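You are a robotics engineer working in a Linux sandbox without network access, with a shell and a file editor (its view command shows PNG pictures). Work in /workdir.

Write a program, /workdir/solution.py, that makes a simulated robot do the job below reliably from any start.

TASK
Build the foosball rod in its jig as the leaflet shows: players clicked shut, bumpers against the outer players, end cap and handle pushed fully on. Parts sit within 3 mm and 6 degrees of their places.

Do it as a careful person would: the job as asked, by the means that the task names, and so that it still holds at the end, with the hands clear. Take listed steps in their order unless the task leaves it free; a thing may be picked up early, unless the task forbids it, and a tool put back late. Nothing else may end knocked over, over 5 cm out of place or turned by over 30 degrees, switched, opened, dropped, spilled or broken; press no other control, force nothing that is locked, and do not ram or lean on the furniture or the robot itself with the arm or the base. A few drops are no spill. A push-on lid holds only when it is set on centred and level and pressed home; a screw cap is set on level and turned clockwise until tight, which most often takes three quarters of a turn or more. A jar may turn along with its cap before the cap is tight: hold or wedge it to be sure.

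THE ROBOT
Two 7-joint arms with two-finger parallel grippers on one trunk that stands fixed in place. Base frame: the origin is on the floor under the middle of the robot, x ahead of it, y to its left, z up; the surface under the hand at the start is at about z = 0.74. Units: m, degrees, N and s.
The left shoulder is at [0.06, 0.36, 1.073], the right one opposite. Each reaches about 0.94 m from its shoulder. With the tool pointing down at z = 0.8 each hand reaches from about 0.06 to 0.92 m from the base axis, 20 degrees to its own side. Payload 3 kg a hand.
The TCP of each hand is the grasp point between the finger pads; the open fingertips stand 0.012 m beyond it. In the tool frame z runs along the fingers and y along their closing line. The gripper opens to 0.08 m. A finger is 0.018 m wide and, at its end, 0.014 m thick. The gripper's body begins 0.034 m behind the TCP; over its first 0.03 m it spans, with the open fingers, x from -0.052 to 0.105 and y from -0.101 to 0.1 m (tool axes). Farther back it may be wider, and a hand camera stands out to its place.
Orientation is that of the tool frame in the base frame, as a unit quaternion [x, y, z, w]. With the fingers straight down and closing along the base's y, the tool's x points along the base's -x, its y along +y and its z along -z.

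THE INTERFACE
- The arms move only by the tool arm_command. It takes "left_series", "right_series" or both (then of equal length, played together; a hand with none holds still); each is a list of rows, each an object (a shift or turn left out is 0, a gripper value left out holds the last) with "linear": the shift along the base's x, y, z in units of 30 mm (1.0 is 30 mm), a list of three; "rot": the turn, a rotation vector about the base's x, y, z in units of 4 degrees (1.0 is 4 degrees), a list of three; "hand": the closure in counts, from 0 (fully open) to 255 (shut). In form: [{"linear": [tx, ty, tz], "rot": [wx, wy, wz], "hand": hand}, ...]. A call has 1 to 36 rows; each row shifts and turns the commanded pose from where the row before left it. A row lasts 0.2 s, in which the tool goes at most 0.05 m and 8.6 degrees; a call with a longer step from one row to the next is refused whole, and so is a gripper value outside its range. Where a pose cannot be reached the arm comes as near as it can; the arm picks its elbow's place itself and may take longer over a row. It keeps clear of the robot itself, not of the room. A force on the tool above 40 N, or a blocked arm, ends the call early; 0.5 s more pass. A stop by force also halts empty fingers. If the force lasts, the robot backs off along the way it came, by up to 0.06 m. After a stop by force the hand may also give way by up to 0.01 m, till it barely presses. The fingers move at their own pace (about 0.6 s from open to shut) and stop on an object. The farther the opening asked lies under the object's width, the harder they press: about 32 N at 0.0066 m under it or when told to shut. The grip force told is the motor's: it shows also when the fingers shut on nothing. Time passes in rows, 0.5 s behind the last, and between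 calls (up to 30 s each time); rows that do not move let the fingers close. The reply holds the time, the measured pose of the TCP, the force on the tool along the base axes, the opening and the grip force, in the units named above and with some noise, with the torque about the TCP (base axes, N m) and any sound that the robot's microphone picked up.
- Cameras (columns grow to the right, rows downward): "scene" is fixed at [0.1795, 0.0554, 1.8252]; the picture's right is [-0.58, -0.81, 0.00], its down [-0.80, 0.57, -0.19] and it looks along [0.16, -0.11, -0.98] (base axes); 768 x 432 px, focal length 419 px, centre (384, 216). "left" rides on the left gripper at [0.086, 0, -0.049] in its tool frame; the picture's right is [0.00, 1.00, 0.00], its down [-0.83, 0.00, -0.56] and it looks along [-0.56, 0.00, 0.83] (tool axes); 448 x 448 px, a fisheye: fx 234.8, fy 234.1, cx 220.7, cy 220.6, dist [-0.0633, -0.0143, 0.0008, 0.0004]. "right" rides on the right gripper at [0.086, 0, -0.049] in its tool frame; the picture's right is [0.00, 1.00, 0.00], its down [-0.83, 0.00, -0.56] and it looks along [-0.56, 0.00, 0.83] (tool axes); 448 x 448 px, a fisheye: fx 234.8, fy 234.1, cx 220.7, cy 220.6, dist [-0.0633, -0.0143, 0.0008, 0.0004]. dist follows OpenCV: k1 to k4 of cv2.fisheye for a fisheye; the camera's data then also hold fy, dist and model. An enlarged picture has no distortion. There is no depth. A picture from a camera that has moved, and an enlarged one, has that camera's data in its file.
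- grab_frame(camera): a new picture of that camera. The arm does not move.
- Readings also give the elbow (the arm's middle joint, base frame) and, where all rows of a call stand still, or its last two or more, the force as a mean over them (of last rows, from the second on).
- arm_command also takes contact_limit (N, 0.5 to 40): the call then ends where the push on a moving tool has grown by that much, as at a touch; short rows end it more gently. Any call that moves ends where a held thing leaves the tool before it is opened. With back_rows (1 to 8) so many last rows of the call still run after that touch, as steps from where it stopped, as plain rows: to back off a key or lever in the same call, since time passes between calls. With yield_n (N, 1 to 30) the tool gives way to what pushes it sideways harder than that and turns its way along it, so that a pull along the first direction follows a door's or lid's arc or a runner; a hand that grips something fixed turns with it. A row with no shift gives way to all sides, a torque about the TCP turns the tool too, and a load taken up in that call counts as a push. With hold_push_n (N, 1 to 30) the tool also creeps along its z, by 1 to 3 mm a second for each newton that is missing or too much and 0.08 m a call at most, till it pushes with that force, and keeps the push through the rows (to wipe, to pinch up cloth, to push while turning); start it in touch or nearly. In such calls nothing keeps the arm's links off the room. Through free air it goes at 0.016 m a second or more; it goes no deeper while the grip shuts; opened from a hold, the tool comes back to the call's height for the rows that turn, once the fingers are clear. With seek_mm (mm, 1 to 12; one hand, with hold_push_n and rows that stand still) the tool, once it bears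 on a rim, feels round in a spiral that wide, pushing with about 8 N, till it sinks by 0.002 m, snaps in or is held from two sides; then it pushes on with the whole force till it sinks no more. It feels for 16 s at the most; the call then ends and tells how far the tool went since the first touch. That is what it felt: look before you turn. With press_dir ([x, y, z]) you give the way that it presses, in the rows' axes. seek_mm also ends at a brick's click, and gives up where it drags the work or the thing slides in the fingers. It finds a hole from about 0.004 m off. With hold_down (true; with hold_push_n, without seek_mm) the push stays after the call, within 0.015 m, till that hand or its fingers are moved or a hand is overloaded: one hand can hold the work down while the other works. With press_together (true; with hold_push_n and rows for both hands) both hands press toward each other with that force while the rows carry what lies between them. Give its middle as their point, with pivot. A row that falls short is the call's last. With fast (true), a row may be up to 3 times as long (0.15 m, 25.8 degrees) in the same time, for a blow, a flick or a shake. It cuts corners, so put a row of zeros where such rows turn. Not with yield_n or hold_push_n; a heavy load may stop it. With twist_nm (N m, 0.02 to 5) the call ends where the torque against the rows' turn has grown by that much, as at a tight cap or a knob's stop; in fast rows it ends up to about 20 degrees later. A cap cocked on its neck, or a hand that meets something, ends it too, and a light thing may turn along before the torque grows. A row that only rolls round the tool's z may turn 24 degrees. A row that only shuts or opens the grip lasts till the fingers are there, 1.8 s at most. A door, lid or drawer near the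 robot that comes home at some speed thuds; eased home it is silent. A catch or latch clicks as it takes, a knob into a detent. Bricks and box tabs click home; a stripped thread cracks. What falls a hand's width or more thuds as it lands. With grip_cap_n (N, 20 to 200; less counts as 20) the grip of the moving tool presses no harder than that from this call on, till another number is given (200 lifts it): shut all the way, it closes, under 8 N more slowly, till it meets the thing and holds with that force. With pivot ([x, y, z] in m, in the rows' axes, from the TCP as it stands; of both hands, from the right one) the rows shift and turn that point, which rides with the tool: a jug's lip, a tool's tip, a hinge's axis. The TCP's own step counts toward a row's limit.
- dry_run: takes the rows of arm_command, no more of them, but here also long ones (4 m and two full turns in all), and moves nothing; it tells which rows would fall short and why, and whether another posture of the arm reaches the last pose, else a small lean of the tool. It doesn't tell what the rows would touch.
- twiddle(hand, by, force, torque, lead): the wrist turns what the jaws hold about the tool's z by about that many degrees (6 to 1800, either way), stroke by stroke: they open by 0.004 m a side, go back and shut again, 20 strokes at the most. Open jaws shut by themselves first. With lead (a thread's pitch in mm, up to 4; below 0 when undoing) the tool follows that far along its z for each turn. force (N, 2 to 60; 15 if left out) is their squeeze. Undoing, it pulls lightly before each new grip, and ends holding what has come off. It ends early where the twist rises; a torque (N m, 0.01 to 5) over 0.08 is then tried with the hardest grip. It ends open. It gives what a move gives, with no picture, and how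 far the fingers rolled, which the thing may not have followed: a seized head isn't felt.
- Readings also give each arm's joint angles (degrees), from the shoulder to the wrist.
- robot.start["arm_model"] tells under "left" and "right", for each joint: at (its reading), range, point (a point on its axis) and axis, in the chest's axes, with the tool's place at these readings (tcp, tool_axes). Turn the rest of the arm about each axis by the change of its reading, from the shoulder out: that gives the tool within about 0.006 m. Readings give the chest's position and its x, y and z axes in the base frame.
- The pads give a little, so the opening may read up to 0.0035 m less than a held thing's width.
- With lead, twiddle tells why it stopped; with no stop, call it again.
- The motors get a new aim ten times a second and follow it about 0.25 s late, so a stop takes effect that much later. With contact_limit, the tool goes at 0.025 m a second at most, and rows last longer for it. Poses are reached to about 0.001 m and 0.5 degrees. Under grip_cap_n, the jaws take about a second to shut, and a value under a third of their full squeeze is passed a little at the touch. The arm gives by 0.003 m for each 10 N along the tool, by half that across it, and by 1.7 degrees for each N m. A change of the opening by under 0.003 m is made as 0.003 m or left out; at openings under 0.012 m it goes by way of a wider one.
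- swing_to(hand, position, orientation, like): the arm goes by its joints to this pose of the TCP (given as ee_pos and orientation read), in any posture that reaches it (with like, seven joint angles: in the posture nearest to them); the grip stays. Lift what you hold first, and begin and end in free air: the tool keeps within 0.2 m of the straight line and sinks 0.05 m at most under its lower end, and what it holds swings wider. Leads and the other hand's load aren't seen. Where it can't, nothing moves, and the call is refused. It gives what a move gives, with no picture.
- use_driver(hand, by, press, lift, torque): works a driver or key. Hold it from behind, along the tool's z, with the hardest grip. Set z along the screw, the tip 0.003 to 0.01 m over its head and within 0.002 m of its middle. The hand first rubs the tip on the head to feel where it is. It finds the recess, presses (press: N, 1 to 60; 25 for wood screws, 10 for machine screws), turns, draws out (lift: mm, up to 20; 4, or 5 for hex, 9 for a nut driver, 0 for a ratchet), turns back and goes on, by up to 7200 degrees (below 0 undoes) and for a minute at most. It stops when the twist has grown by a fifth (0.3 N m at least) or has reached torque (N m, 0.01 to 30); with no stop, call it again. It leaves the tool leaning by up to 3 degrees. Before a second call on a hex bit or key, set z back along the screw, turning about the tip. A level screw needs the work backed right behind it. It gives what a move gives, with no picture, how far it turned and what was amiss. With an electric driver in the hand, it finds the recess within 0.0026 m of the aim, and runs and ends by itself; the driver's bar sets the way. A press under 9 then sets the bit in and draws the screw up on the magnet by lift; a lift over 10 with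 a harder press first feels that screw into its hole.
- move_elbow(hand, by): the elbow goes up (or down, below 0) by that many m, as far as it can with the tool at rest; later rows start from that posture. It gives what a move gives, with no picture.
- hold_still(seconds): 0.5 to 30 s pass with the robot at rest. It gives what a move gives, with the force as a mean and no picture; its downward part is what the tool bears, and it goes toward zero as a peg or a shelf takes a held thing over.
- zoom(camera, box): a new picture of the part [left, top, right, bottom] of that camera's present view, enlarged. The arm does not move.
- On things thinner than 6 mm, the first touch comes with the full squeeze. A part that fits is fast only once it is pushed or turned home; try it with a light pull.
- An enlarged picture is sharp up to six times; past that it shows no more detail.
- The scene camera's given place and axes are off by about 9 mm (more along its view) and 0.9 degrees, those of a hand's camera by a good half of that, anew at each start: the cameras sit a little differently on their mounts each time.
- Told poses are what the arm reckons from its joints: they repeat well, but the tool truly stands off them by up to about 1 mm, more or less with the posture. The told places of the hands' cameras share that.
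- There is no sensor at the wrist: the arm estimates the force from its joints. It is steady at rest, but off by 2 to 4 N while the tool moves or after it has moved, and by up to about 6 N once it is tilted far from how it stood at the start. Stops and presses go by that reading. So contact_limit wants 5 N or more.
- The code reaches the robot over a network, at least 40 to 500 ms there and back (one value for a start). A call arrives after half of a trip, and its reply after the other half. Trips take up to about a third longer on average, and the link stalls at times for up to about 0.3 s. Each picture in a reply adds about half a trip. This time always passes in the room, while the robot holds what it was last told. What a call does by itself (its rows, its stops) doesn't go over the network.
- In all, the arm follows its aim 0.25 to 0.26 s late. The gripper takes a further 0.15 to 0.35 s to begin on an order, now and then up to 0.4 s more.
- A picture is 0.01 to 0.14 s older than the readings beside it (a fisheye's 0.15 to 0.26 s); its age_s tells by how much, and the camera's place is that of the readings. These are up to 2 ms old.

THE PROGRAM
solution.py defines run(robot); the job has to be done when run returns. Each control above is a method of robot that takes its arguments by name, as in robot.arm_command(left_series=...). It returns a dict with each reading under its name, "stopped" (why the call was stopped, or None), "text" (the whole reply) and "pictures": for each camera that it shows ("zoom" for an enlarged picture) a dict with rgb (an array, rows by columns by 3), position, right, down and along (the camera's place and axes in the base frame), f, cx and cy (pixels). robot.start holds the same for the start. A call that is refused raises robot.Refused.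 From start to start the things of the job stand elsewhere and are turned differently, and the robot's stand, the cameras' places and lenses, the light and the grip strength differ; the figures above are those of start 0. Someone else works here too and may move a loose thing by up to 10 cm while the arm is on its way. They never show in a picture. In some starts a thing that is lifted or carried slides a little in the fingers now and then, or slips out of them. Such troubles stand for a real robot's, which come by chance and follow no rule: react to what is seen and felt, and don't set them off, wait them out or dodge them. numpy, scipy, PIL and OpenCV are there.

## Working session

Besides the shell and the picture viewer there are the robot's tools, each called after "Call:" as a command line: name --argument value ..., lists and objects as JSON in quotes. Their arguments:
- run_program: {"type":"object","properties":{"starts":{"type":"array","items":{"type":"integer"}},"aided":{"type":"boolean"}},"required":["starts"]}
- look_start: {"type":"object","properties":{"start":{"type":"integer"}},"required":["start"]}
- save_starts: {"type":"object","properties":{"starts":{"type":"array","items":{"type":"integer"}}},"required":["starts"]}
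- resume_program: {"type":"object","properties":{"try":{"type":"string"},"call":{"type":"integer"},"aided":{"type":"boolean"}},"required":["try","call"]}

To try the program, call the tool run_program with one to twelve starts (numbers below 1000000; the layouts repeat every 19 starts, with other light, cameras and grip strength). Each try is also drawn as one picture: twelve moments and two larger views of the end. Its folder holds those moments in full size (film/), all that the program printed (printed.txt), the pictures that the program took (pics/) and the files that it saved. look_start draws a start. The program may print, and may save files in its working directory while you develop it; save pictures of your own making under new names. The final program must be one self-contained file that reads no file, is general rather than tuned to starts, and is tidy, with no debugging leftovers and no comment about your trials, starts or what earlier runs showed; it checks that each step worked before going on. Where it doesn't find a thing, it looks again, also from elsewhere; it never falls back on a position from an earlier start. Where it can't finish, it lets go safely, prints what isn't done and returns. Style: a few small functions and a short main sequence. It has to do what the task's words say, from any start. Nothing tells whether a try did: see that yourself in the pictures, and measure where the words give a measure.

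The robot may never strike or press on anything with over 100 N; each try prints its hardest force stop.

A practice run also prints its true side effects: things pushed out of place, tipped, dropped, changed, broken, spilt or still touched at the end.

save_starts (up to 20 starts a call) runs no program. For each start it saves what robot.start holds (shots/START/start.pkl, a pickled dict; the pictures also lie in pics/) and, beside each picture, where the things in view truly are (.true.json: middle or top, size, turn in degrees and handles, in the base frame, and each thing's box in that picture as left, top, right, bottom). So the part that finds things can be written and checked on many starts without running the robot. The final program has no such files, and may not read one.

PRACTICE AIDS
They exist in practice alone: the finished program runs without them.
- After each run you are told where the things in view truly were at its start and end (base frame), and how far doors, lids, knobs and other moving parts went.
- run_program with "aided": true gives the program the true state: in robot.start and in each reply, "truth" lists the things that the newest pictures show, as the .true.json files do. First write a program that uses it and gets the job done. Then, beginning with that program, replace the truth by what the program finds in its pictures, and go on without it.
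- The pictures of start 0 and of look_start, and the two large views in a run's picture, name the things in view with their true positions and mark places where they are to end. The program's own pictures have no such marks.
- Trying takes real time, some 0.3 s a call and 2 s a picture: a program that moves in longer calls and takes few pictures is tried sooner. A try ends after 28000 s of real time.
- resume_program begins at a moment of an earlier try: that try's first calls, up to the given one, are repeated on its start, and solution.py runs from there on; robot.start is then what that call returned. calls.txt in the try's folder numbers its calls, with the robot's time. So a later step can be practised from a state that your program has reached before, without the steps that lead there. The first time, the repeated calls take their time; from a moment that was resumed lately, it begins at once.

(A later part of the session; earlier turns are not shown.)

```bash
cd /workdir && cat dev/job.py
```

```text
TRAVEL = TABLE + 85 * MM
AXIS = pose(z=FLOOR + HALF)
NESTS = [pose(0, k * PITCH, FLOOR) for k in (-1, 0, 1)]
SEATS = {BUMPER: 156 * MM, CAP: 336 * MM, HANDLE: 337 * MM}  # middles, from the middle of the rod
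CALIBRATION = ((0.13, 0.2, -150, 15), (0.1, 0.24, -85, 0), (0.0, 0.22, -50, 10),  # y, distance, yaw, pitch
               (-0.02, 0.19, 0, -5), (0.07, 0.27, 0, 20), (0.14, 0.19, 35, 5))
SURVEY = (0.2, 0.25, 0.38, 0, -3), (0.02, 0.16, 0.34, 0, 17), (0.03, 0.45, 0.34, 0, 17)  # x, y, distance, yaw, pitch
SEARCH = [(x, y, 0.27, yaw, 5) for yaw in (0, -60) for y in (0.4, 0.25, 0.52, 0.05) for x in (-0.08, 0.13)]
Plan = namedtuple("Plan", "thing pick spot")


def seat(shape, sign, short=0.0):
    """Where a round part sits on the left (1) or right (-1) half of the rod, in the jig's frame."""
    return AXIS @ pose(0, sign * (SEATS[shape] + short), 0, -90 * sign)


class Crew:
    """The two arms at the bench: how they get around, look, and handle loose parts."""

    def __init__(self, robot):
        self.link, self.bench = Link(robot), None
        self.arms = self.left, self.right = Arm(self.link, "left"), Arm(self.link, "right")
        self.jig = pose(0.42, 0, TABLE)
        self.setbacks = 0  # mishaps in the present step

    def other(self, arm):
        return self.right if arm is self.left else self.left

    def fly(self, arm, target):
        """Go over everything to a place above the target, along a lane between the shoulders and the leaflet."""
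        start, end = (at_height(frame, max(frame[2, 3], TRAVEL)) for frame in (arm.aim, target))
        bends = [pose(np.clip(frame[0, 3], 0.4, self.jig[0, 3] + 0.05) - frame[0, 3]) @ frame for frame in (start, end)]
        arm.move(start, *(bends if gap(start, end)[0] > 60 else ()), end)

    def park(self, arm, posture=ELBOW_UP):
        spot = pose(0.42, np.clip(self.jig[1, 3] + 0.6 * arm.sign, -0.62, 0.62), 0.98)
        if gap(arm.frame, spot)[0] > 10:
            self.fly(arm, spot)
        if not arm.load:
            arm.take_posture(posture)

    def travel(self, arm, target):
        """Go to a place above the target, in the posture that it needs."""
        posture = ELBOW_IN if arm.stretch(target) < CRAMPED else ELBOW_UP
        if posture != arm.posture and not arm.load:
            self.park(arm, posture)
        self.fly(arm, target)

    def view(self, arm, frame):
        self.park(self.other(arm))
        self.travel(arm, frame)
        if arm.read("gripper_width") < 0.07:
            arm.grip(0.08)
        return arm.look()

    def find_jig(self, arm):
        for y in np.roll((-0.05, 0.15, 0.05), self.setbacks):
            view = self.view(arm, gaze((0.52, y * arm.sign, TABLE), 0.38, 0, 5))
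            frame = search(JIG, [view], pose(0.42, 0, TABLE), 18 * MM, range(-21, 22, 3), 5 * MM)[0][1]
            frame, share, _ = refine(JIG, frame, [view], (20, 20, 0, 0, 0, 3), reaches=(10, 6, 4, 2, 1.5))
            if share > 0.3:
                return frame
        raise Mishap("the jig was not seen")

    def calibrate(self, arm):
        """Find the jig and the camera's true place on the hand together, from views all round."""
        self.park(arm)
        arm.mount = np.eye(4)
        self.jig = arm.jig = self.left.jig if arm is self.right else self.find_jig(arm)
        frames = [gaze(apply(self.jig, [-0.01, y * arm.sign, 0.025]), distance, yaw * arm.sign, pitch)
                  for y, distance, yaw, pitch in CALIBRATION]
        views = [self.view(arm, frame) for frame in frames if arm.stretch(frame) < 0.76]
        for reaches in ((12, 9, 6, 4, 3), (3, 2, 1.2, 0.8)):
            arm.jig, share, mount = refine(JIG, arm.jig, views, (20, 20, 0, 0, 0, 3), (5, 5, 5, 0.6, 0.6, 0.6), reaches)
            arm.mount = arm.mount @ mount
            for view in views:
                view.frame = view.frame @ mount
        if share < 0.55 - 0.03 * self.setbacks:
            raise Mishap("the views of the jig disagree")
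        self.jig = arm.jig

    def lookout(self, arm, x, y, distance, yaw, pitch):
        return gaze(apply(self.jig, [x, y * arm.sign, 0]), distance, yaw * arm.sign, pitch)

    def survey(self):
        aside = pose(0, 0.02 * (self.setbacks % 3), -0.02 * (self.setbacks % 2))
        views = [self.view(arm, aside @ self.lookout(arm, *place)) for arm in self.arms[::-1] for place in SURVEY]
        self.bench = Bench(self.jig)
        self.bench.find_fixtures(views)
        self.bench.observe(views)
        for thing in self.bench.loose:
            thing.sure = True

    def examine(self, thing):
        """Look at a part closely from all the sides that one arm can get to."""
        relief, middle = Relief(self.bench.others(thing), 10), thing.points.mean(axis=0)
        frames = [gaze(middle, 0.19, yaw, 12) for yaw in range(0, 360, 72)]
        frames = {arm: [frame for frame in frames if arm.reaches(frame) and relief.clears(lifted(frame, -0.02), underside(0, 80))]
                  for arm in self.arms}
        arm = max(self.arms, key=lambda arm: min(len(frames[arm]), 3) - abs(arm.stretch(thing.frame) - 0.5))
        if not frames[arm]:
            return self.bench.lose(thing)
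        self.bench.examine(thing, [self.view(arm, frame) for frame in sorted(frames[arm], key=arm.twist)])

    def tidy(self):
        """Examine the parts that are not sure, and set right those that do not lie flat on the table."""
        for _ in range(10):
            if unsure := [thing for thing in self.bench.loose if not thing.sure]:
                self.examine(unsure[0])
            elif not any(self.set_right(thing) for thing in self.bench.loose if thing.stray):
                return

    def parts(self, shape):
        """The loose parts of a kind. Looks all round while one is missing, and a little for missing parts of other kinds."""
        self.tidy()
        relief, views = Relief(self.bench.others(), 10), []
        lookouts = [(arm, self.lookout(arm, *place)) for place in SEARCH for arm in self.arms]
        for arm, frame in sorted(lookouts, key=lambda lookout: gap(lookout[1], self.bench.lost_at)[0]):
            missing = self.bench.missing()
            if not missing or (shape not in missing and len(views) >= 3):
                break
            if arm.reaches(frame) and relief.clears(lifted(frame, -0.02), underside(0, 80)):
                views.append(self.view(arm, frame))
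                self.bench.observe(views[-1:], keen=True)
                self.tidy()
        if not self.bench.parts(shape):
            raise Unfinished(f"no {shape.name} is to be seen")
        return self.bench.parts(shape)

    def take(self, thing, pick):
        """Pick a part up, making sure on the way down that it still lies as planned."""
        (arm, grip, _), shape, thing.sure = pick, thing.shape, False
        self.park(self.other(arm))
        self.travel(arm, thing.frame @ grip.frame)
        arm.grip(grip.opening * MM)
        self.bench.observe([arm.look()])
        room = Room(self.bench.others(thing), 2)
        slide = room.slide(thing, arm, grip)
        if thing not in self.bench.loose or thing.shape is not shape or slide is None or not room.admits(arm, thing.frame, grip):
            raise Mishap(f"the {shape.name} does not lie as expected")
        arm.move(at_height(thing.frame @ grip.frame, TRAVEL), lifted(thing.frame @ grip.frame, 25 * MM))
        view = arm.look()
        view.hide(ROD, self.bench.rod.frame)
        thing.frame, share, _ = refine(shape, thing.frame, [view], (3, 3, 0, 0, 0, 4))
        if share < 0.3 or thing.shows(view, view.maps) < 0.25:
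            self.bench.lose(thing)
            raise Mishap(f"the {shape.name} is no longer under the hand")
        arm.grasp(thing.frame @ grip.frame, grip.width)
        self.bench.loose.remove(thing)
        arm.load, arm.held, thing.frame = thing, inv(grip.frame), pose(*slide) @ thing.frame
        free = lifted(thing.frame @ grip.frame, 2.5 * MM)
        arm.move(lifted(arm.aim, 2.5 * MM), free, step=6 * MM)
        arm.move(at_height(free, TRAVEL))

    def let_go(self, arm):
        """Open the fingers gently, and lift the hand."""
        if arm.load:
            arm.load.frame = arm.frame @ arm.held
        arm.load, width = None, arm.read("gripper_width")
        arm.grip(min(0.08, width + 5 * MM))
        arm.grip(min(0.08, width + 12 * MM))
        clear = at_height(arm.aim, max(arm.aim[2, 3], TRAVEL))
        arm.move(clear, levelled(clear))

    def lay_down(self, arm, spot):
        target = spot @ inv(arm.held)
        self.travel(arm, target)
        arm.move(lifted(target, 22 * MM))
        if arm.feel(lifted(target, 0.3 * MM), 6):
            arm.move(lifted(arm.frame, 1 * MM))
        self.bench.loose.append(arm.load)
        self.let_go(arm)
        self.bench.observe([arm.look()])

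    def hand_over(self, arm):
        """Turn a player half over by passing it to the other hand, both hands lying level. Returns how that one holds it."""
        taker, thing = self.other(arm), arm.load
        along, width = (-57, 22) if inv(arm.held @ thing.shape.tilt)[0, 3] > -15 * MM else (12, 30)
        grip = Grip(pose(along * MM, 0, 13.3 * MM, 180 * (arm.held[0, 0] < 0)), width, width + 24)
        station = pose(0.47, 0, 0.95, roll=-90 * arm.sign)
        target = station @ pose(*apply(arm.held, core(thing.shape, along)) * [1, 0, 1], roll=180) @ pose(z=7.8 * MM)
        rests = {hand: pose(0.47, 0.25 * hand.sign, 0.95) for hand in self.arms}
        for hand, frame in ((arm, station), (taker, target @ pose(z=50 * MM))):
            self.travel(hand, rests[hand])
            hand.move(frame)
        taker.grip(grip.opening * MM)
        taker.grasp(target, width)
        thing.shape = thing.shape.kind
        taker.load, taker.held, arm.load = thing, inv(grip.frame), None
        arm.grip(0.05)
        for hand in (arm, taker):
            hand.move(hand.aim @ pose(z=50 * MM), rests[hand])
        self.park(arm)
        return Pick(taker, grip, None)

    def tip_out(self, arm, lean):
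        """Lean the hand over a free place until the part that it holds topples as it is let go. Tells whether it found one."""
        thing, room = arm.load, Room(self.bench.others() + self.finished_build(), 6)
        hand, apron = underside(0, 50), sheet((-45, -45), (45, 45), 1)
        lowest = apply(lean, np.vstack([hand, apply(arm.held, np.vstack(thing.shape.solids))]))[:, 2].min()
        for place, yaw in product(self.places(thing), (-90, 90, 0)):
            target = lifted(pose(*place, yaw * arm.sign), 2 * MM - lowest) @ lean
            if (self.is_free(room, pose(*place), apron) and room.all.clears(target, hand)
                    and arm.reaches(target) and arm.stretch(target) > CRAMPED + 0.05):
                self.travel(arm, at_height(levelled(target), TRAVEL + 0.03))
                arm.move(at_height(target, TRAVEL + 0.03), lifted(target, 15 * MM))
                arm.feel(target, 6)
                self.bench.loose.append(thing)
                self.let_go(arm)
                thing.shape, thing.frame = thing.shape.kind, self.bench.rested(thing.shape.kind, target)
                return True
        return False

    def drag(self, thing):
        """Draw a part that no hand can grip to where one can, with the fingertips on top of it. Tells whether there was a way."""
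        tight, roomy, points = Room(self.bench.others(thing), 2), Room(self.bench.others(thing), 10), thing.points
        middle = points.mean(axis=0) * [1, 1, 0]
        sole = lifted(pose(*middle), thing.frame[2, 3] + thing.shape.low[2] + 3 * MM), (points[::3] - middle) * [0.6, 0.6, 0]
        for length, yaw, turn, arm in product((0.02, 0.035, 0.06), range(0, 360, 30), (0, -90, 90), self.arms):
            way = [pose(*apply(pose(yaw=yaw), [shift, 0, 0])) for shift in np.linspace(0, length, 7)]
            top, moved = lifted(pose(*middle, turn), points[:, 2].max() + 12 * MM), Thing(thing.shape, way[-1] @ thing.frame)
            if (all(arm.reaches(shift @ top) and tight.all.clears(shift @ top, underside(-8, 0)) for shift in way[2:])
                    and all(tight.walls.clears(shift @ sole[0], sole[1]) for shift in way[2:])
                    and (moved.frame - self.jig)[0, 3] > -0.15 and any(roomy.picks(moved, self.arms, False))):
                self.park(self.other(arm))
                self.travel(arm, top)
                arm.grip(0)
                arm.move(lifted(top, 12 * MM))
                thing.frame, thing.sure = moved.frame, False
                if arm.feel(lifted(top, -10 * MM), 6):
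                    top = lifted(arm.frame, -2.5 * MM)
                    arm.move(top, way[-1] @ top, step=4 * MM)
                arm.move(at_height(arm.aim, TRAVEL))
                return True
        return False

    def set_right(self, thing):
        """Leave a stray part lying better. Tells whether a hand could get at it."""
        arms = sorted(self.arms, key=lambda arm: abs(arm.stretch(thing.frame) - 0.5))
        picks = (pick for leeway in (6, 4, 2) for pick in Room(self.bench.others(thing), leeway).picks(thing, arms, False))
        if (pick := next(islice(cycle(picks), self.setbacks // 2, None), None)) is None:
            return self.drag(thing)
        self.take(thing, pick)
        along, _, up = thing.shape.tilt[2, :3]
        if pick.arm.posture is ELBOW_UP:
            if abs(up) < 0.6 and (abs(along) > 0.8 or thing.shape.kind in (BACK, FRONT)):
                if self.tip_out(pick.arm, pose(pitch=60) if abs(along) > 0.8 else pose(roll=32)):
                    return True
            elif up < 0 and thing.shape.kind in (BACK, FRONT):
                pick = self.hand_over(pick.arm)
        spots = (self.free_spot(thing, pick, self.arms, margin) for margin in (22, 12, 5))
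        self.lay_down(pick.arm, next((spot for spot in spots if spot is not None), thing.frame))
        return True

    def finished_build(self):
        """What will stand on the jig while the round parts are fetched."""
        return [Thing(ROD, self.jig @ AXIS), *(Thing(FRONT, self.jig @ nest @ pose(z=HALF)) for nest in NESTS),
                *(Thing(BUMPER, self.jig @ seat(BUMPER, sign)) for sign in (1, -1))]

    def in_lane(self, thing):
        """Whether a part stands up into the way of the rod, or of what is slid onto it."""
        x, _, z = apply(inv(self.jig), thing.points).T
        return ((abs(x) < 45 * MM) & (z > 29.5 * MM)).any()

    def places(self, thing):
        """Places all over the table, the nearest to a part first."""
        places = apply(self.jig, np.insert(grid((-0.16, -0.56), (0.2, 0.57), 0.02), 2, 0, axis=1))
        return sorted(places, key=lambda place: np.linalg.norm(place - thing.frame[:3, 3]))

    def is_free(self, room, spot, apron):
        """Whether an area round a spot lies on the table with nothing on it."""
        return room.all.clears(spot, apron) and apply(inv(self.jig) @ spot, apron)[:, 0].min() > -0.195

    def free_spot(self, thing, pick, builders, margin):
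< truncated lines 277-308 >
...         if plan.spot is not None:
                self.lay_down(plan.pick.arm, plan.spot)
                plan.thing.sure = True
        return plan

    def fetch(self, shape, goal, builders):
        """Pick up a part of a kind so that it can be built in at the goal. Returns the arm that holds it."""
        builders = [arm for arm in builders if arm.reaches(goal @ usual_grip(shape).frame)] or builders
        for skip in (self.setbacks // 2, 0, 0):
            things = sorted(self.parts(shape), key=lambda thing: gap(thing.frame, goal)[0])
            plan = self.follow(chain(self.direct_plans(things, goal, builders), self.relay_plans(things, builders)), skip)
            if plan is None and not any(map(self.drag, things)):
                for thing in things:
                    self.bench.lose(thing)
                break
            if plan and plan.spot is None:
                return plan.pick.arm
        raise Mishap(f"there is no way to take a {shape.name}")

    def look_at_load(self, arm):
        """Take a picture, and measure in it how the part sits in the fingers."""
        view, shape = arm.look(), arm.load.shape
        fits = [refine(shape, arm.frame @ arm.held @ pose(x * MM), [view], (3, 1, 2, 1, 3, 1)) for x in (0, -6, 6)]
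        frame, share, _ = max(fits, key=lambda fit: fit[1] + 0.05 * (fit is fits[0]))
        if share < 0.2:
            raise Mishap(f"the {shape.name} is not seen in the fingers")
        arm.held = inv(arm.frame) @ frame
        view.hide(shape, frame)
        return view

    def jig_in(self, arm, view):
        """The jig's frame as one picture shows it."""
        for thing in (*self.bench.built, self.bench.rod):
            view.hide(thing.shape, thing.frame)
        return refine(JIG, arm.jig, [view], (2, 2, 1, 0, 0, 0.3), reaches=(3, 2, 1.2, 0.8))[0]

    def recover(self):
        """Put what is held back where it came from, and lift both hands clear."""
        for arm in self.arms:
            if arm.load and not arm.holds():
                self.bench.lost_at, arm.load = arm.frame, None
            if not arm.load:
                self.let_go(arm)
        for arm in self.arms:
            if arm.load and arm.load.shape is not ROD:
                self.park(self.other(arm))
                self.lay_down(arm, arm.load.frame)
        if not any(arm.load for arm in self.arms):
            for arm in self.arms:
                self.park(arm)

    def attempt(self, what, step, *arguments):
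        """Do a step, and do it again after a mishap. Tells whether it got done."""
        for self.setbacks in range(12):
            try:
                if self.setbacks:
                    self.recover()
                step(self, *arguments)
                return True
            except Mishap as mishap:
                print(f"{what}: {mishap}")
            except Unfinished as reason:
                print(f"{what}: {reason}")
                break
        return False

    def retire(self):
        self.recover()
        for arm in self.arms:
            self.park(arm)


def set_player(crew, shape, place):
    """Fetch a player half and set it down at a place on the jig. Returns the arm and the part."""
    arm = crew.fetch(shape, crew.jig @ place, crew.arms)
    for x, y in ((0, 0), (1.2, 0), (-1.2, 0), (0, 1), (0, -1)):
        crew.travel(arm, arm.jig @ place @ inv(arm.held))
        arm.move(lifted(arm.jig @ place @ inv(arm.held), 17 * MM))
        target = crew.jig_in(arm, crew.look_at_load(arm)) @ place @ pose(x * MM, y * MM) @ inv(arm.held)
        arm.settle(lifted(target, 8 * MM))
        arm.feel(lifted(target, -3 * MM), 7)
        if (arm.frame - target)[2, 3] < 2.5 * MM:
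            crew.bench.loose.append(arm.load)
            arm.load.sure = True
            crew.let_go(arm)
            return arm, crew.bench.loose[-1]
    raise Mishap(f"the {shape.name} does not go into its place")


def confirm(crew, arm, thing, place):
    """Look whether a player half sits at its place on the jig, and count it as built in."""
    arm.move(lifted(arm.jig @ place @ usual_grip(thing.shape).frame, 35 * MM))
    view = arm.look()
    frame, share, _ = refine(thing.shape, arm.jig @ place, [view], (2, 2, 2, 2, 2, 3))
    view.hide(thing.shape, frame)
    distance, angle = gap(frame, crew.jig_in(arm, view) @ place)
    if share < 0.3 or distance > 3 or angle > 4:
        raise Mishap(f"the {thing.shape.name} does not sit in its place")
    build_in(crew, thing, place)


def build_in(crew, thing, place):
    crew.bench.loose.remove(thing)
    crew.bench.built.append(Thing(thing.shape, crew.jig @ place))


def lay_back(crew, nest):
    confirm(crew, *set_player(crew, BACK, nest), nest)


def click_front(crew, nest):
    """Set a front on a back, and press it with the shut fingers until it clicks."""
    place, clicks = nest @ pose(z=HALF), crew.link.clicks
    arm, thing = set_player(crew, FRONT, place)
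    arm.grip(0)
    for x in (-3, 8, -12):
        top = arm.jig @ place @ pose(x * MM, 0, HALF + 12 * MM)
        arm.move(lifted(top, 10 * MM))
        arm.feel(lifted(top, -12 * MM), 30)
        arm.move(lifted(top, 20 * MM))
        if crew.link.clicks > clicks:
            return build_in(crew, thing, place)
    raise Mishap("the front has not clicked shut")


def clear_lane(crew):
    """Move aside the parts that the rod would hit or shut in once it lies in the jig."""
    def builders(thing):
        return crew.arms if thing.shape is FRONT else [crew.left if (thing.frame - crew.jig)[1, 3] > 0 else crew.right]

    def in_the_way(thing):
        room = Room(crew.bench.others(thing, crew.bench.rod) + crew.finished_build(), 5)
        return crew.in_lane(thing) or all(pick.slide.any() for pick in room.picks(thing, builders(thing), True))

    for shape in (HANDLE, CAP, BUMPER, FRONT):
        for _ in range(COUNTS[shape] + 1):
            plans = (plan for thing in filter(in_the_way, crew.parts(shape)) for plan in crew.relay_plans([thing], builders(thing)))
            if not crew.follow(plans, crew.setbacks // 2):
                break
    if any(map(crew.in_lane, crew.bench.loose)):
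        raise Mishap("a part still lies in the rod's way")


def rod_hold(crew, arm):
    """The hand's frame, in the rod's, for carrying the rod from where it lies to the jig."""
    room = Room(crew.bench.others(crew.bench.rod), 6)
    for lean, along in product((0, 10, 18), (280, 260, 300, 320, 185, 168)):
        grip = Grip(pose(0, arm.sign * along * MM, 0, pitch=-lean) @ pose(z=3.5 * MM, yaw=-90 * arm.sign), 12, 34)
        if all(room.admits(arm, frame, grip) for frame in (crew.bench.rod.frame, arm.jig @ AXIS)):
            return grip.frame
    raise Mishap("there is no room for a hand at the rod")


def carry_rod(crew, *frames, step=0.012, touch=None):
    """Lead the rod through frames with both hands."""
    frames = [crew.bench.rod.frame, *frames]
    way = [frame for start, end in zip(frames, frames[1:]) for frame in crew.left.steps(start, end, step)]
    touched = crew.link.play({arm: [frame @ inv(arm.held) for frame in way] for arm in crew.arms}, touch)
    crew.bench.rod.frame = lifted(frames[-1], np.mean([(arm.frame @ arm.held - frames[-1])[2, 3] for arm in crew.arms]))
    return touched


def grip_rod(crew):
    rod = crew.bench.rod
    holds = {arm: rod_hold(crew, arm) for arm in crew.arms}
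    for arm, hold in holds.items():
        crew.travel(arm, rod.frame @ hold)
        arm.grip(0.034)
        arm.move(lifted(rod.frame @ hold, 40 * MM))
    views = [arm.look() for arm in crew.arms]
    rod.frame, share, _ = refine(ROD, rod.frame, views, (3, 8, 0, 0, 0, 0.5), reaches=(8, 5, 3, 2, 1.2, 0.8))
    if share < 0.3:
        raise Mishap("the rod does not lie as expected")
    for arm, hold in holds.items():
        arm.grasp(rod.frame @ hold, 12)
    for arm, hold in holds.items():
        arm.load, arm.held = rod, inv(hold)


def lay_rod(crew):
    if not crew.left.load:
        grip_rod(crew)
    rod, bed = crew.bench.rod, crew.jig @ AXIS
    carry_rod(crew, *(at_height(frame, TABLE + 66 * MM) for frame in (rod.frame, bed)))
    for shift in (0, 1.5, -1.5, 3, -3):
        carry_rod(crew, lifted(bed, 14 * MM))
        misses = []
        for arm in crew.arms:
            view = arm.look()
            seen = refine(ROD, arm.frame @ arm.held, [view], (1, 4, 0, 0, 0, 0.2))[0]
            misses.append((inv(crew.jig_in(arm, view)) @ seen @ inv(arm.held))[:2, 3] - inv(arm.held)[:2, 3])
        along = np.mean(misses, axis=0)[1] + shift * MM
        for arm, miss in zip(crew.arms, misses):
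            arm.held = inv(arm.frame) @ rod.frame @ pose(miss[0], along)
        carry_rod(crew, lifted(bed, 9 * MM), step=3 * MM)
        carry_rod(crew, lifted(bed, -1 * MM), step=2 * MM, touch=8)
        if (rod.frame - bed)[2, 3] < 2 * MM:
            break
    else:
        raise Mishap("the rod does not sink into the backs")
    for arm in crew.arms:
        arm.load = None
    crew.link.grip(crew.arms, 0.028)
    crew.link.play({arm: [lifted(arm.aim, z * MM) for z in (10, 25, 42)] for arm in crew.arms})
    rod.frame = bed


def hold_rod(crew, arm):
    """Hold the rod in the jig on the arm's own side."""
    hold = pose(0, arm.sign * 215 * MM, 3.5 * MM, -90 * arm.sign)
    crew.travel(arm, arm.jig @ AXIS @ hold)
    arm.grip(0.034)
    arm.move(lifted(arm.jig @ AXIS @ hold, 25 * MM))
    arm.grasp(refine(ROD, arm.jig @ AXIS, [arm.look()], (2, 2, 0, 0, 0, 0.2))[0] @ hold, 12)


def thread(crew, arm, shape):
    """Bring the part in the arm's hand onto the rod's end. Returns the hand's frame that puts the part at its seat."""
    jig, way = arm.jig, (TIP + shape.high[0] - SEATS[shape]) / MM

    def hand(depth, x=0.0, z=0.0):
        return jig @ pose(x * MM, 0, z * MM) @ seat(shape, arm.sign, (way - depth) * MM) @ inv(arm.held)

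    crew.travel(arm, hand(-25))
    hold_rod(crew, crew.other(arm))
    for x, z in ((0, 0), (0, 1.5), (0, -1.5), (1.5, 0), (-1.5, 0), (0, 3), (0, -3), (3, 0), (-3, 0)):
        arm.settle(hand(-25))
        jig = refine(ROD, jig @ AXIS, [crew.look_at_load(arm)], (2, 2, 0, 0, 0, 0.2))[0] @ inv(AXIS)
        arm.settle(hand(-5, x, z))
        arm.feel(hand(12, x, z), 10)
        if (inv(hand(0)) @ arm.frame)[0, 3] > 7 * MM:
            return hand(way, x, z)
    arm.move(hand(-25), step=0.01)
    if shape is not BUMPER:  # it may be the wrong way round
        arm.held, arm.load.frame = (frame @ pose(yaw=180) for frame in (arm.held, arm.load.frame))
    raise Mishap(f"the {shape.name} does not go onto the rod")


def threaded(crew, shape, arm):
    """The part of this kind that the map has on the arm's half of the rod, or None."""
    return next((thing for thing in crew.bench.built if thing.shape is shape and (thing.frame - crew.jig)[1, 3] * arm.sign > 0), None)


def still_on(crew, arm, thing):
    """Look for a part along the arm's half of the rod, and bring the map up to date. Tells whether it is there."""
    view, shape = crew.view(arm, crew.lookout(arm, 0.02, 0.27, 0.27, 0, 5)), thing.shape
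    places = [Thing(shape, arm.jig @ seat(shape, arm.sign, short)) for short in np.arange(0, TIP + shape.high[0] - SEATS[shape], 2 * MM)]
    best = max(places, key=lambda place: place.shows(view, view.maps))
    if best.shows(view, view.maps) > (0.75 if shape is BUMPER else 0.5):
        thing.frame = best.frame
        return True
    crew.bench.built.remove(thing)
    crew.bench.lost_at = thing.frame
    return False


def slide_on(crew, shape, arm):
    """Slide a round part onto the arm's end of the rod while the other hand holds the rod, unless it is on already."""
    thing, goal = threaded(crew, shape, arm), crew.jig @ seat(shape, arm.sign)
    if thing and (not crew.setbacks or still_on(crew, arm, thing)):
        return
    crew.fetch(shape, goal, [arm])
    crew.bench.built.append(thing := Thing(shape, goal))
    home = thread(crew, arm, shape)
    for _ in range(4):
        arm.move(home @ pose(1 * MM), step=4 * MM, touch=10)
        if (inv(home) @ arm.frame)[0, 3] > -2.5 * MM:
            break
    thing.frame = arm.frame @ arm.held
    crew.let_go(arm)
    crew.let_go(crew.other(arm))


def press_home(crew, shapes, opening, force):
    """Push a part from each end towards the middle with the sides of the fingers, and feel that both stop at their seats."""
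    homes = {}
    for arm, shape in zip(crew.arms, shapes):
        homes[arm] = home = arm.jig @ seat(shape, arm.sign) @ pose(shape.low[0] - 9 * MM, 0, 3.5 * MM)
        short = abs((threaded(crew, shape, arm).frame - crew.jig)[1, 3]) - SEATS[shape]
        start = home @ pose(-short - 15 * MM)
        crew.travel(arm, start)
        arm.grip(opening)
        arm.settle(lifted(start, 22 * MM))
        if arm.move(start, step=4 * MM, touch=8):
            raise Mishap(f"the fingers met something behind the {shape.name}")
        arm.move(home @ pose(-4 * MM), step=3 * MM, touch=8)
    ways = {arm: np.linspace((inv(home) @ arm.aim)[0, 3], 0.38 * force * MM, 14) for arm, home in homes.items()}
    crew.link.play({arm: [home @ pose(x) for x in ways[arm]] for arm, home in homes.items()}, force + 4)
    depths = {arm: (inv(home) @ arm.frame)[0, 3] for arm, home in homes.items()}
    crew.link.play({arm: [home @ pose(depths[arm] + x * MM) for x in (3, 0, -3, -8, -12)] for arm, home in homes.items()})
    crew.link.play({arm: [lifted(arm.aim, z * MM) for z in (5, 20, 42)] for arm in crew.arms})
    if abs(np.mean(list(depths.values()))) > 1.6 * MM:
        raise Mishap("they do not stop at their seats")
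    for arm, shape in zip(crew.arms, shapes):
        threaded(crew, shape, arm).frame = crew.jig @ seat(shape, arm.sign)


def fit_bumpers(crew):
    for arm in crew.arms:
        slide_on(crew, BUMPER, arm)
    press_home(crew, (BUMPER, BUMPER), 0.018, 12)


def fit_ends(crew):
    slide_on(crew, CAP, crew.left)
    slide_on(crew, HANDLE, crew.right)
    press_home(crew, (CAP, HANDLE), 0, 31)
    if crew.link.clicks < 4 and crew.setbacks < 3:
        raise Mishap("the handle has not snapped on")
    press_home(crew, (BUMPER, BUMPER), 0.018, 12)
    cap = threaded(crew, CAP, crew.left)
    if not still_on(crew, crew.left, cap) or gap(cap.frame, crew.left.jig @ seat(CAP, 1))[0] > 5:
        raise Mishap("the end cap has slid from its seat")


def run(robot):
    crew = Crew(robot)
    steps = [*(("finding the jig", Crew.calibrate, arm) for arm in crew.arms), ("finding the parts", Crew.survey),
             *(("player back", lay_back, nest) for nest in NESTS),
             ("making room for the rod", clear_lane), ("rod", lay_rod),
             *(("player front", click_front, nest) for nest in NESTS[::-1]),
             ("bumpers", fit_bumpers), ("end cap and handle", fit_ends)]
    while steps and crew.attempt(*steps[0]):
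        steps.pop(0)
    crew.attempt("clearing the hands", Crew.retire)
    print("Not done: " + ", ".join(step[0] for step in steps) if steps else "The foosball rod is built.")
```

```bash
cd /workdir && sed -n 274,312p dev/job.py; cat dev/arm.py
```

```text
        return room.all.clears(spot, apron) and apply(inv(self.jig) @ spot, apron)[:, 0].min() > -0.195

    def free_spot(self, thing, pick, builders, margin):
        """A frame near a part where the picking arm can lay it down and one of the builders can take it for building."""
        kind = thing.shape.kind
        room = Room(self.bench.others(thing) + ([] if kind is BACK else self.finished_build()), 6)
        apron, yaws = footprint(thing.shape, margin, 1), (-90, -45, 0, 90) if kind in (BACK, FRONT) else (-90,)
        for place, builder, yaw in product(self.places(thing), builders, yaws):
            spot, flat = (lifted(pose(*place, yaw * builder.sign), -shape.low[2]) for shape in (thing.shape, kind))
            if (self.is_free(room, spot, apron) and room.admits(pick.arm, spot, pick.grip) and room.admits(builder, flat, usual_grip(kind))
                    and min(builder.stretch(spot), pick.arm.stretch(spot)) > CRAMPED and not self.in_lane(Thing(thing.shape, spot))):
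                return spot
        return None

    def direct_plans(self, things, goal, builders):
        """Ways to take one of the parts so that it can be built in at the goal."""
        for thing in things:
            arms = sorted(builders, key=lambda arm: arm.stretch(thing.frame) + arm.stretch(goal))
            picks = Room(self.bench.others(thing), 4).picks(thing, arms, True)
            yield from islice((Plan(thing, pick, None) for pick in picks if pick.arm.reaches(goal @ pick.grip.frame)), 2)

    def relay_plans(self, things, builders):
        """Ways to move one of the parts to where a builder can get at it."""
        for (leeway, margin), thing in product(((6, 22), (4, 12), (2, 5)), things):
            arms = sorted(self.arms, key=lambda arm: arm.stretch(thing.frame))
            for pick in islice(Room(self.bench.others(thing), leeway).picks(thing, arms, False), 6):
                if (spot := self.free_spot(thing, pick, builders, margin)) is not None:
                    yield Plan(thing, pick, spot)

    def follow(self, plans, skip):
        """Carry out one of the plans, the first after some skipped ones. Returns it, or None if there is none."""
        plan = next(islice(cycle(plans), skip, None), None)
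        if plan:
            self.take(plan.thing, plan.pick)
            if plan.spot is not None:
                self.lay_down(plan.pick.arm, plan.spot)
                plan.thing.sure = True
        return plan



class Mishap(Exception):
    """Something did not go as planned; the step can be tried again."""


class Unfinished(Exception):
    """A step could not be done."""


def numbers(frame):
    """Place and yaw, pitch and roll of a frame."""
    return np.concatenate([frame[:3, 3], Rotation.from_matrix(frame[:3, :3]).as_euler("ZYX", degrees=True)])


def lifted(frame, by):
    return pose(z=by) @ frame


def at_height(frame, height):
    return lifted(frame, height - frame[2, 3])


def gap(one, other):
    """Distance (mm) and angle (degrees) between two frames."""
    between = inv(one) @ other
    return np.linalg.norm(between[:3, 3]) / MM, np.degrees(Rotation.from_matrix(between[:3, :3]).magnitude())


def gaze(point, distance, yaw=0.0, pitch=0.0):
    """The hand's frame that puts a point on the camera's axis."""
    return pose(*point, yaw, pitch) @ pose(0.086 - 0.56 * distance, 0, 0.83 * distance - 0.049)


FINGER = Shape("finger", ("pad", slab([(-9, 7.25), (9, 7.25)], -12, 12) + [0, 7.25, 0]),
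               ("arm", np.array([(x, y, z) for x in (-9, 9) for y, z in ((6, 12), (15, 12), (27, 26), (27, 40), (12, 40))])))

ELBOW_UP = -22, -5, 0, 140, 0, 45, -22  # joint angles at the parking place
ELBOW_IN = 75, 55, -105, 145, 58, 72, -70  # the same, in the posture in which the arm folds up farthest
CRAMPED = 0.335  # a wrist this near to its shoulder needs the elbow in


class Link:
    """Calls the robot, and keeps its newest readings and the count of the clicks heard."""

    def __init__(self, robot):
        self.robot, self.reading, self.clicks = robot, dict(robot.start), 0

    def call(self, control, **arguments):
        try:
            reply = getattr(self.robot, control)(**arguments)
        except self.robot.Refused as refusal:
            raise Mishap(f"the robot refused {control}: {refusal}") from refusal
        self.reading.update(reply)
        self.clicks += any("heard" in line and "snap" in line for line in reply["text"].splitlines())
        return reply

    def play(self, paths, touch=None):
        """Lead one or both hands through lists of frames. Tells whether a touch of that force (N) held them back."""
        for first in range(0, max(map(len, paths.values())), 36):
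            series = {arm.side + "_series": arm.rows(path[first:first + 36]) for arm, path in paths.items()}
            stopped = self.call("arm_command", **series, **({"contact_limit": touch} if touch else {}))["stopped"]
            miss = max(arm.arrive(path[first:first + 36][-1], stopped, touch) for arm, path in paths.items())
            if any(arm.load and not arm.holds() for arm in paths):
                raise Mishap("the part has left the fingers")
            if touch and ("force" in stopped if stopped else miss > 3):
                return True
            if stopped or miss > 8:
                raise Mishap(stopped or "the arm fell short")
        return False

    def grip(self, arms, width):
        self.call("arm_command", **{arm.side + "_series": [{"hand": 255 * (1 - width / 0.08)}] for arm in arms})


class Arm:
    """An arm. Its frame lies at the TCP, with z up the hand and the camera behind it on the -x side."""

    def __init__(self, link, side):
        self.link, self.side, self.sign = link, side, 1 if side == "left" else -1
        self.shoulder = np.add(link.reading["chest position"], [0.06, 0.36 * self.sign, 0])
        self.aim, self.posture = self.frame, ELBOW_UP
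        self.mount = np.eye(4)  # correction of the camera's place on the hand
        self.jig = None  # the jig's frame as this arm reckons it
        self.load = self.held = None  # the thing in the fingers, and its frame in the hand's

    def read(self, name):
        return np.array(self.link.reading[f"{self.side}_{name}"])

    @property
    def frame(self):
        turn = Rotation.from_quat(self.read("orientation")).as_rotvec()
        return nudge([*self.read("ee_pos"), *turn]) @ pose(pitch=180)

    def holds(self):
        return self.read("gripper_width") > 7 * MM and self.read("grip_force") > 5

    def bearing(self, frame):
        """The direction of a frame from the shoulder, counted outwards."""
        x, y, _ = frame[:3, 3] - self.shoulder
        return np.degrees(np.arctan2(y, x)) * self.sign

    def twist(self, frame):
        """How far the wrist is turned from the middle of its range."""
        return (np.degrees(np.arctan2(frame[1, 0], frame[0, 0])) + (45 - self.bearing(frame)) * self.sign + 180) % 360 - 180

    def stretch(self, frame):
        """How far out from the shoulder the wrist is."""
        return np.linalg.norm((apply(frame, [0, 0, 0.207]) - self.shoulder)[:2])

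    def reaches(self, frame):
        own_side = min(self.sign * (frame - self.jig)[1, 3], self.sign * frame[1, 3]) > -0.35 and self.bearing(frame) > -72
        stretch = self.stretch(frame)
        return own_side and 0.26 < stretch < 0.78 and (-95 if stretch < CRAMPED else -115) < self.twist(frame) * self.sign < 155

    def take_posture(self, posture):
        """Swing an empty arm into a posture, if the robot finds a way. The hand ends where it is."""
        with suppress(Mishap):
            if abs(self.read("joint angles") - posture)[[0, 2, 4]].max() > 40:
                self.link.call("swing_to", hand=self.side, position=self.read("ee_pos").tolist(),
                               orientation=self.read("orientation").tolist(), like=list(posture))
            self.aim, self.posture = self.frame, posture

    def steps(self, start, end, step):
        """Frames along the way between two frames, turning the way that the wrist can."""
        first, last = numbers(start), numbers(end)
        turn = self.twist(end) - self.twist(start)
        last[3] = first[3] + turn + (last[3] - first[3] - turn + 180) % 360 - 180
        count = int(max(np.linalg.norm((last - first)[:3]) / step, np.linalg.norm((last - first)[3:]) / 8)) + 1
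        return [pose(*(first + (last - first) * k / count)) for k in range(1, count + 1)]

    def rows(self, frames):
        return [{"linear": ((b[:3, 3] - a[:3, 3]) / 0.03).tolist(),
                 "rot": (Rotation.from_matrix(b[:3, :3] @ a[:3, :3].T).as_rotvec(degrees=True) / 4).tolist()}
                for a, b in zip([self.aim, *frames], frames)]

    def arrive(self, target, stopped, pressing):
        """Reckon where the arm now aims, and tell its miss. It lands with a little scatter, so small misses count in part."""
        miss = inv(target) @ self.frame
        share = 1 if stopped else 0 if pressing else 0.4 if gap(target, self.frame)[0] < 1.2 else 1
        self.aim = target @ nudge(share * np.append(miss[:3, 3], Rotation.from_matrix(miss[:3, :3]).as_rotvec()))
        return max(gap(target, self.frame))

    def move(self, *targets, step=0.04, touch=None):
        path = [f for start, end in zip([self.aim, *targets], targets) for f in self.steps(start, end, step)]
        return self.link.play({self: path}, touch)

    def feel(self, target, force):
        """Move slowly until the hand touches something with that force. Tells whether it did."""
        return self.move(target, step=2 * MM, touch=force)

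    def settle(self, target):
        """Go to a frame and correct what the arm falls short of it."""
        for _ in range(4):
            self.move(target, step=0.01)
            if max(gap(self.frame, target)) < 0.6:
                break

    def grip(self, width):
        self.link.grip([self], width)

    def grasp(self, target, width):
        """Come down to a frame and shut the fingers on something of that width (mm)."""
        self.settle(target @ pose(z=18 * MM))
        if self.move(target, step=4 * MM, touch=8):
            raise Mishap("the fingers met something on their way down")
        self.grip(0)
        if abs(self.read("gripper_width") / MM - width + 1) > 3.5:
            raise Mishap("the fingers did not shut on the part")

    def look(self):
        view = View(self.link.call("grab_frame", camera=self.side)["pictures"][self.side], self.mount)
        for turn in (0, 180):
            view.hide(FINGER, self.frame @ pose(yaw=turn) @ pose(y=self.read("gripper_width") / 2), 3)
        return view
```

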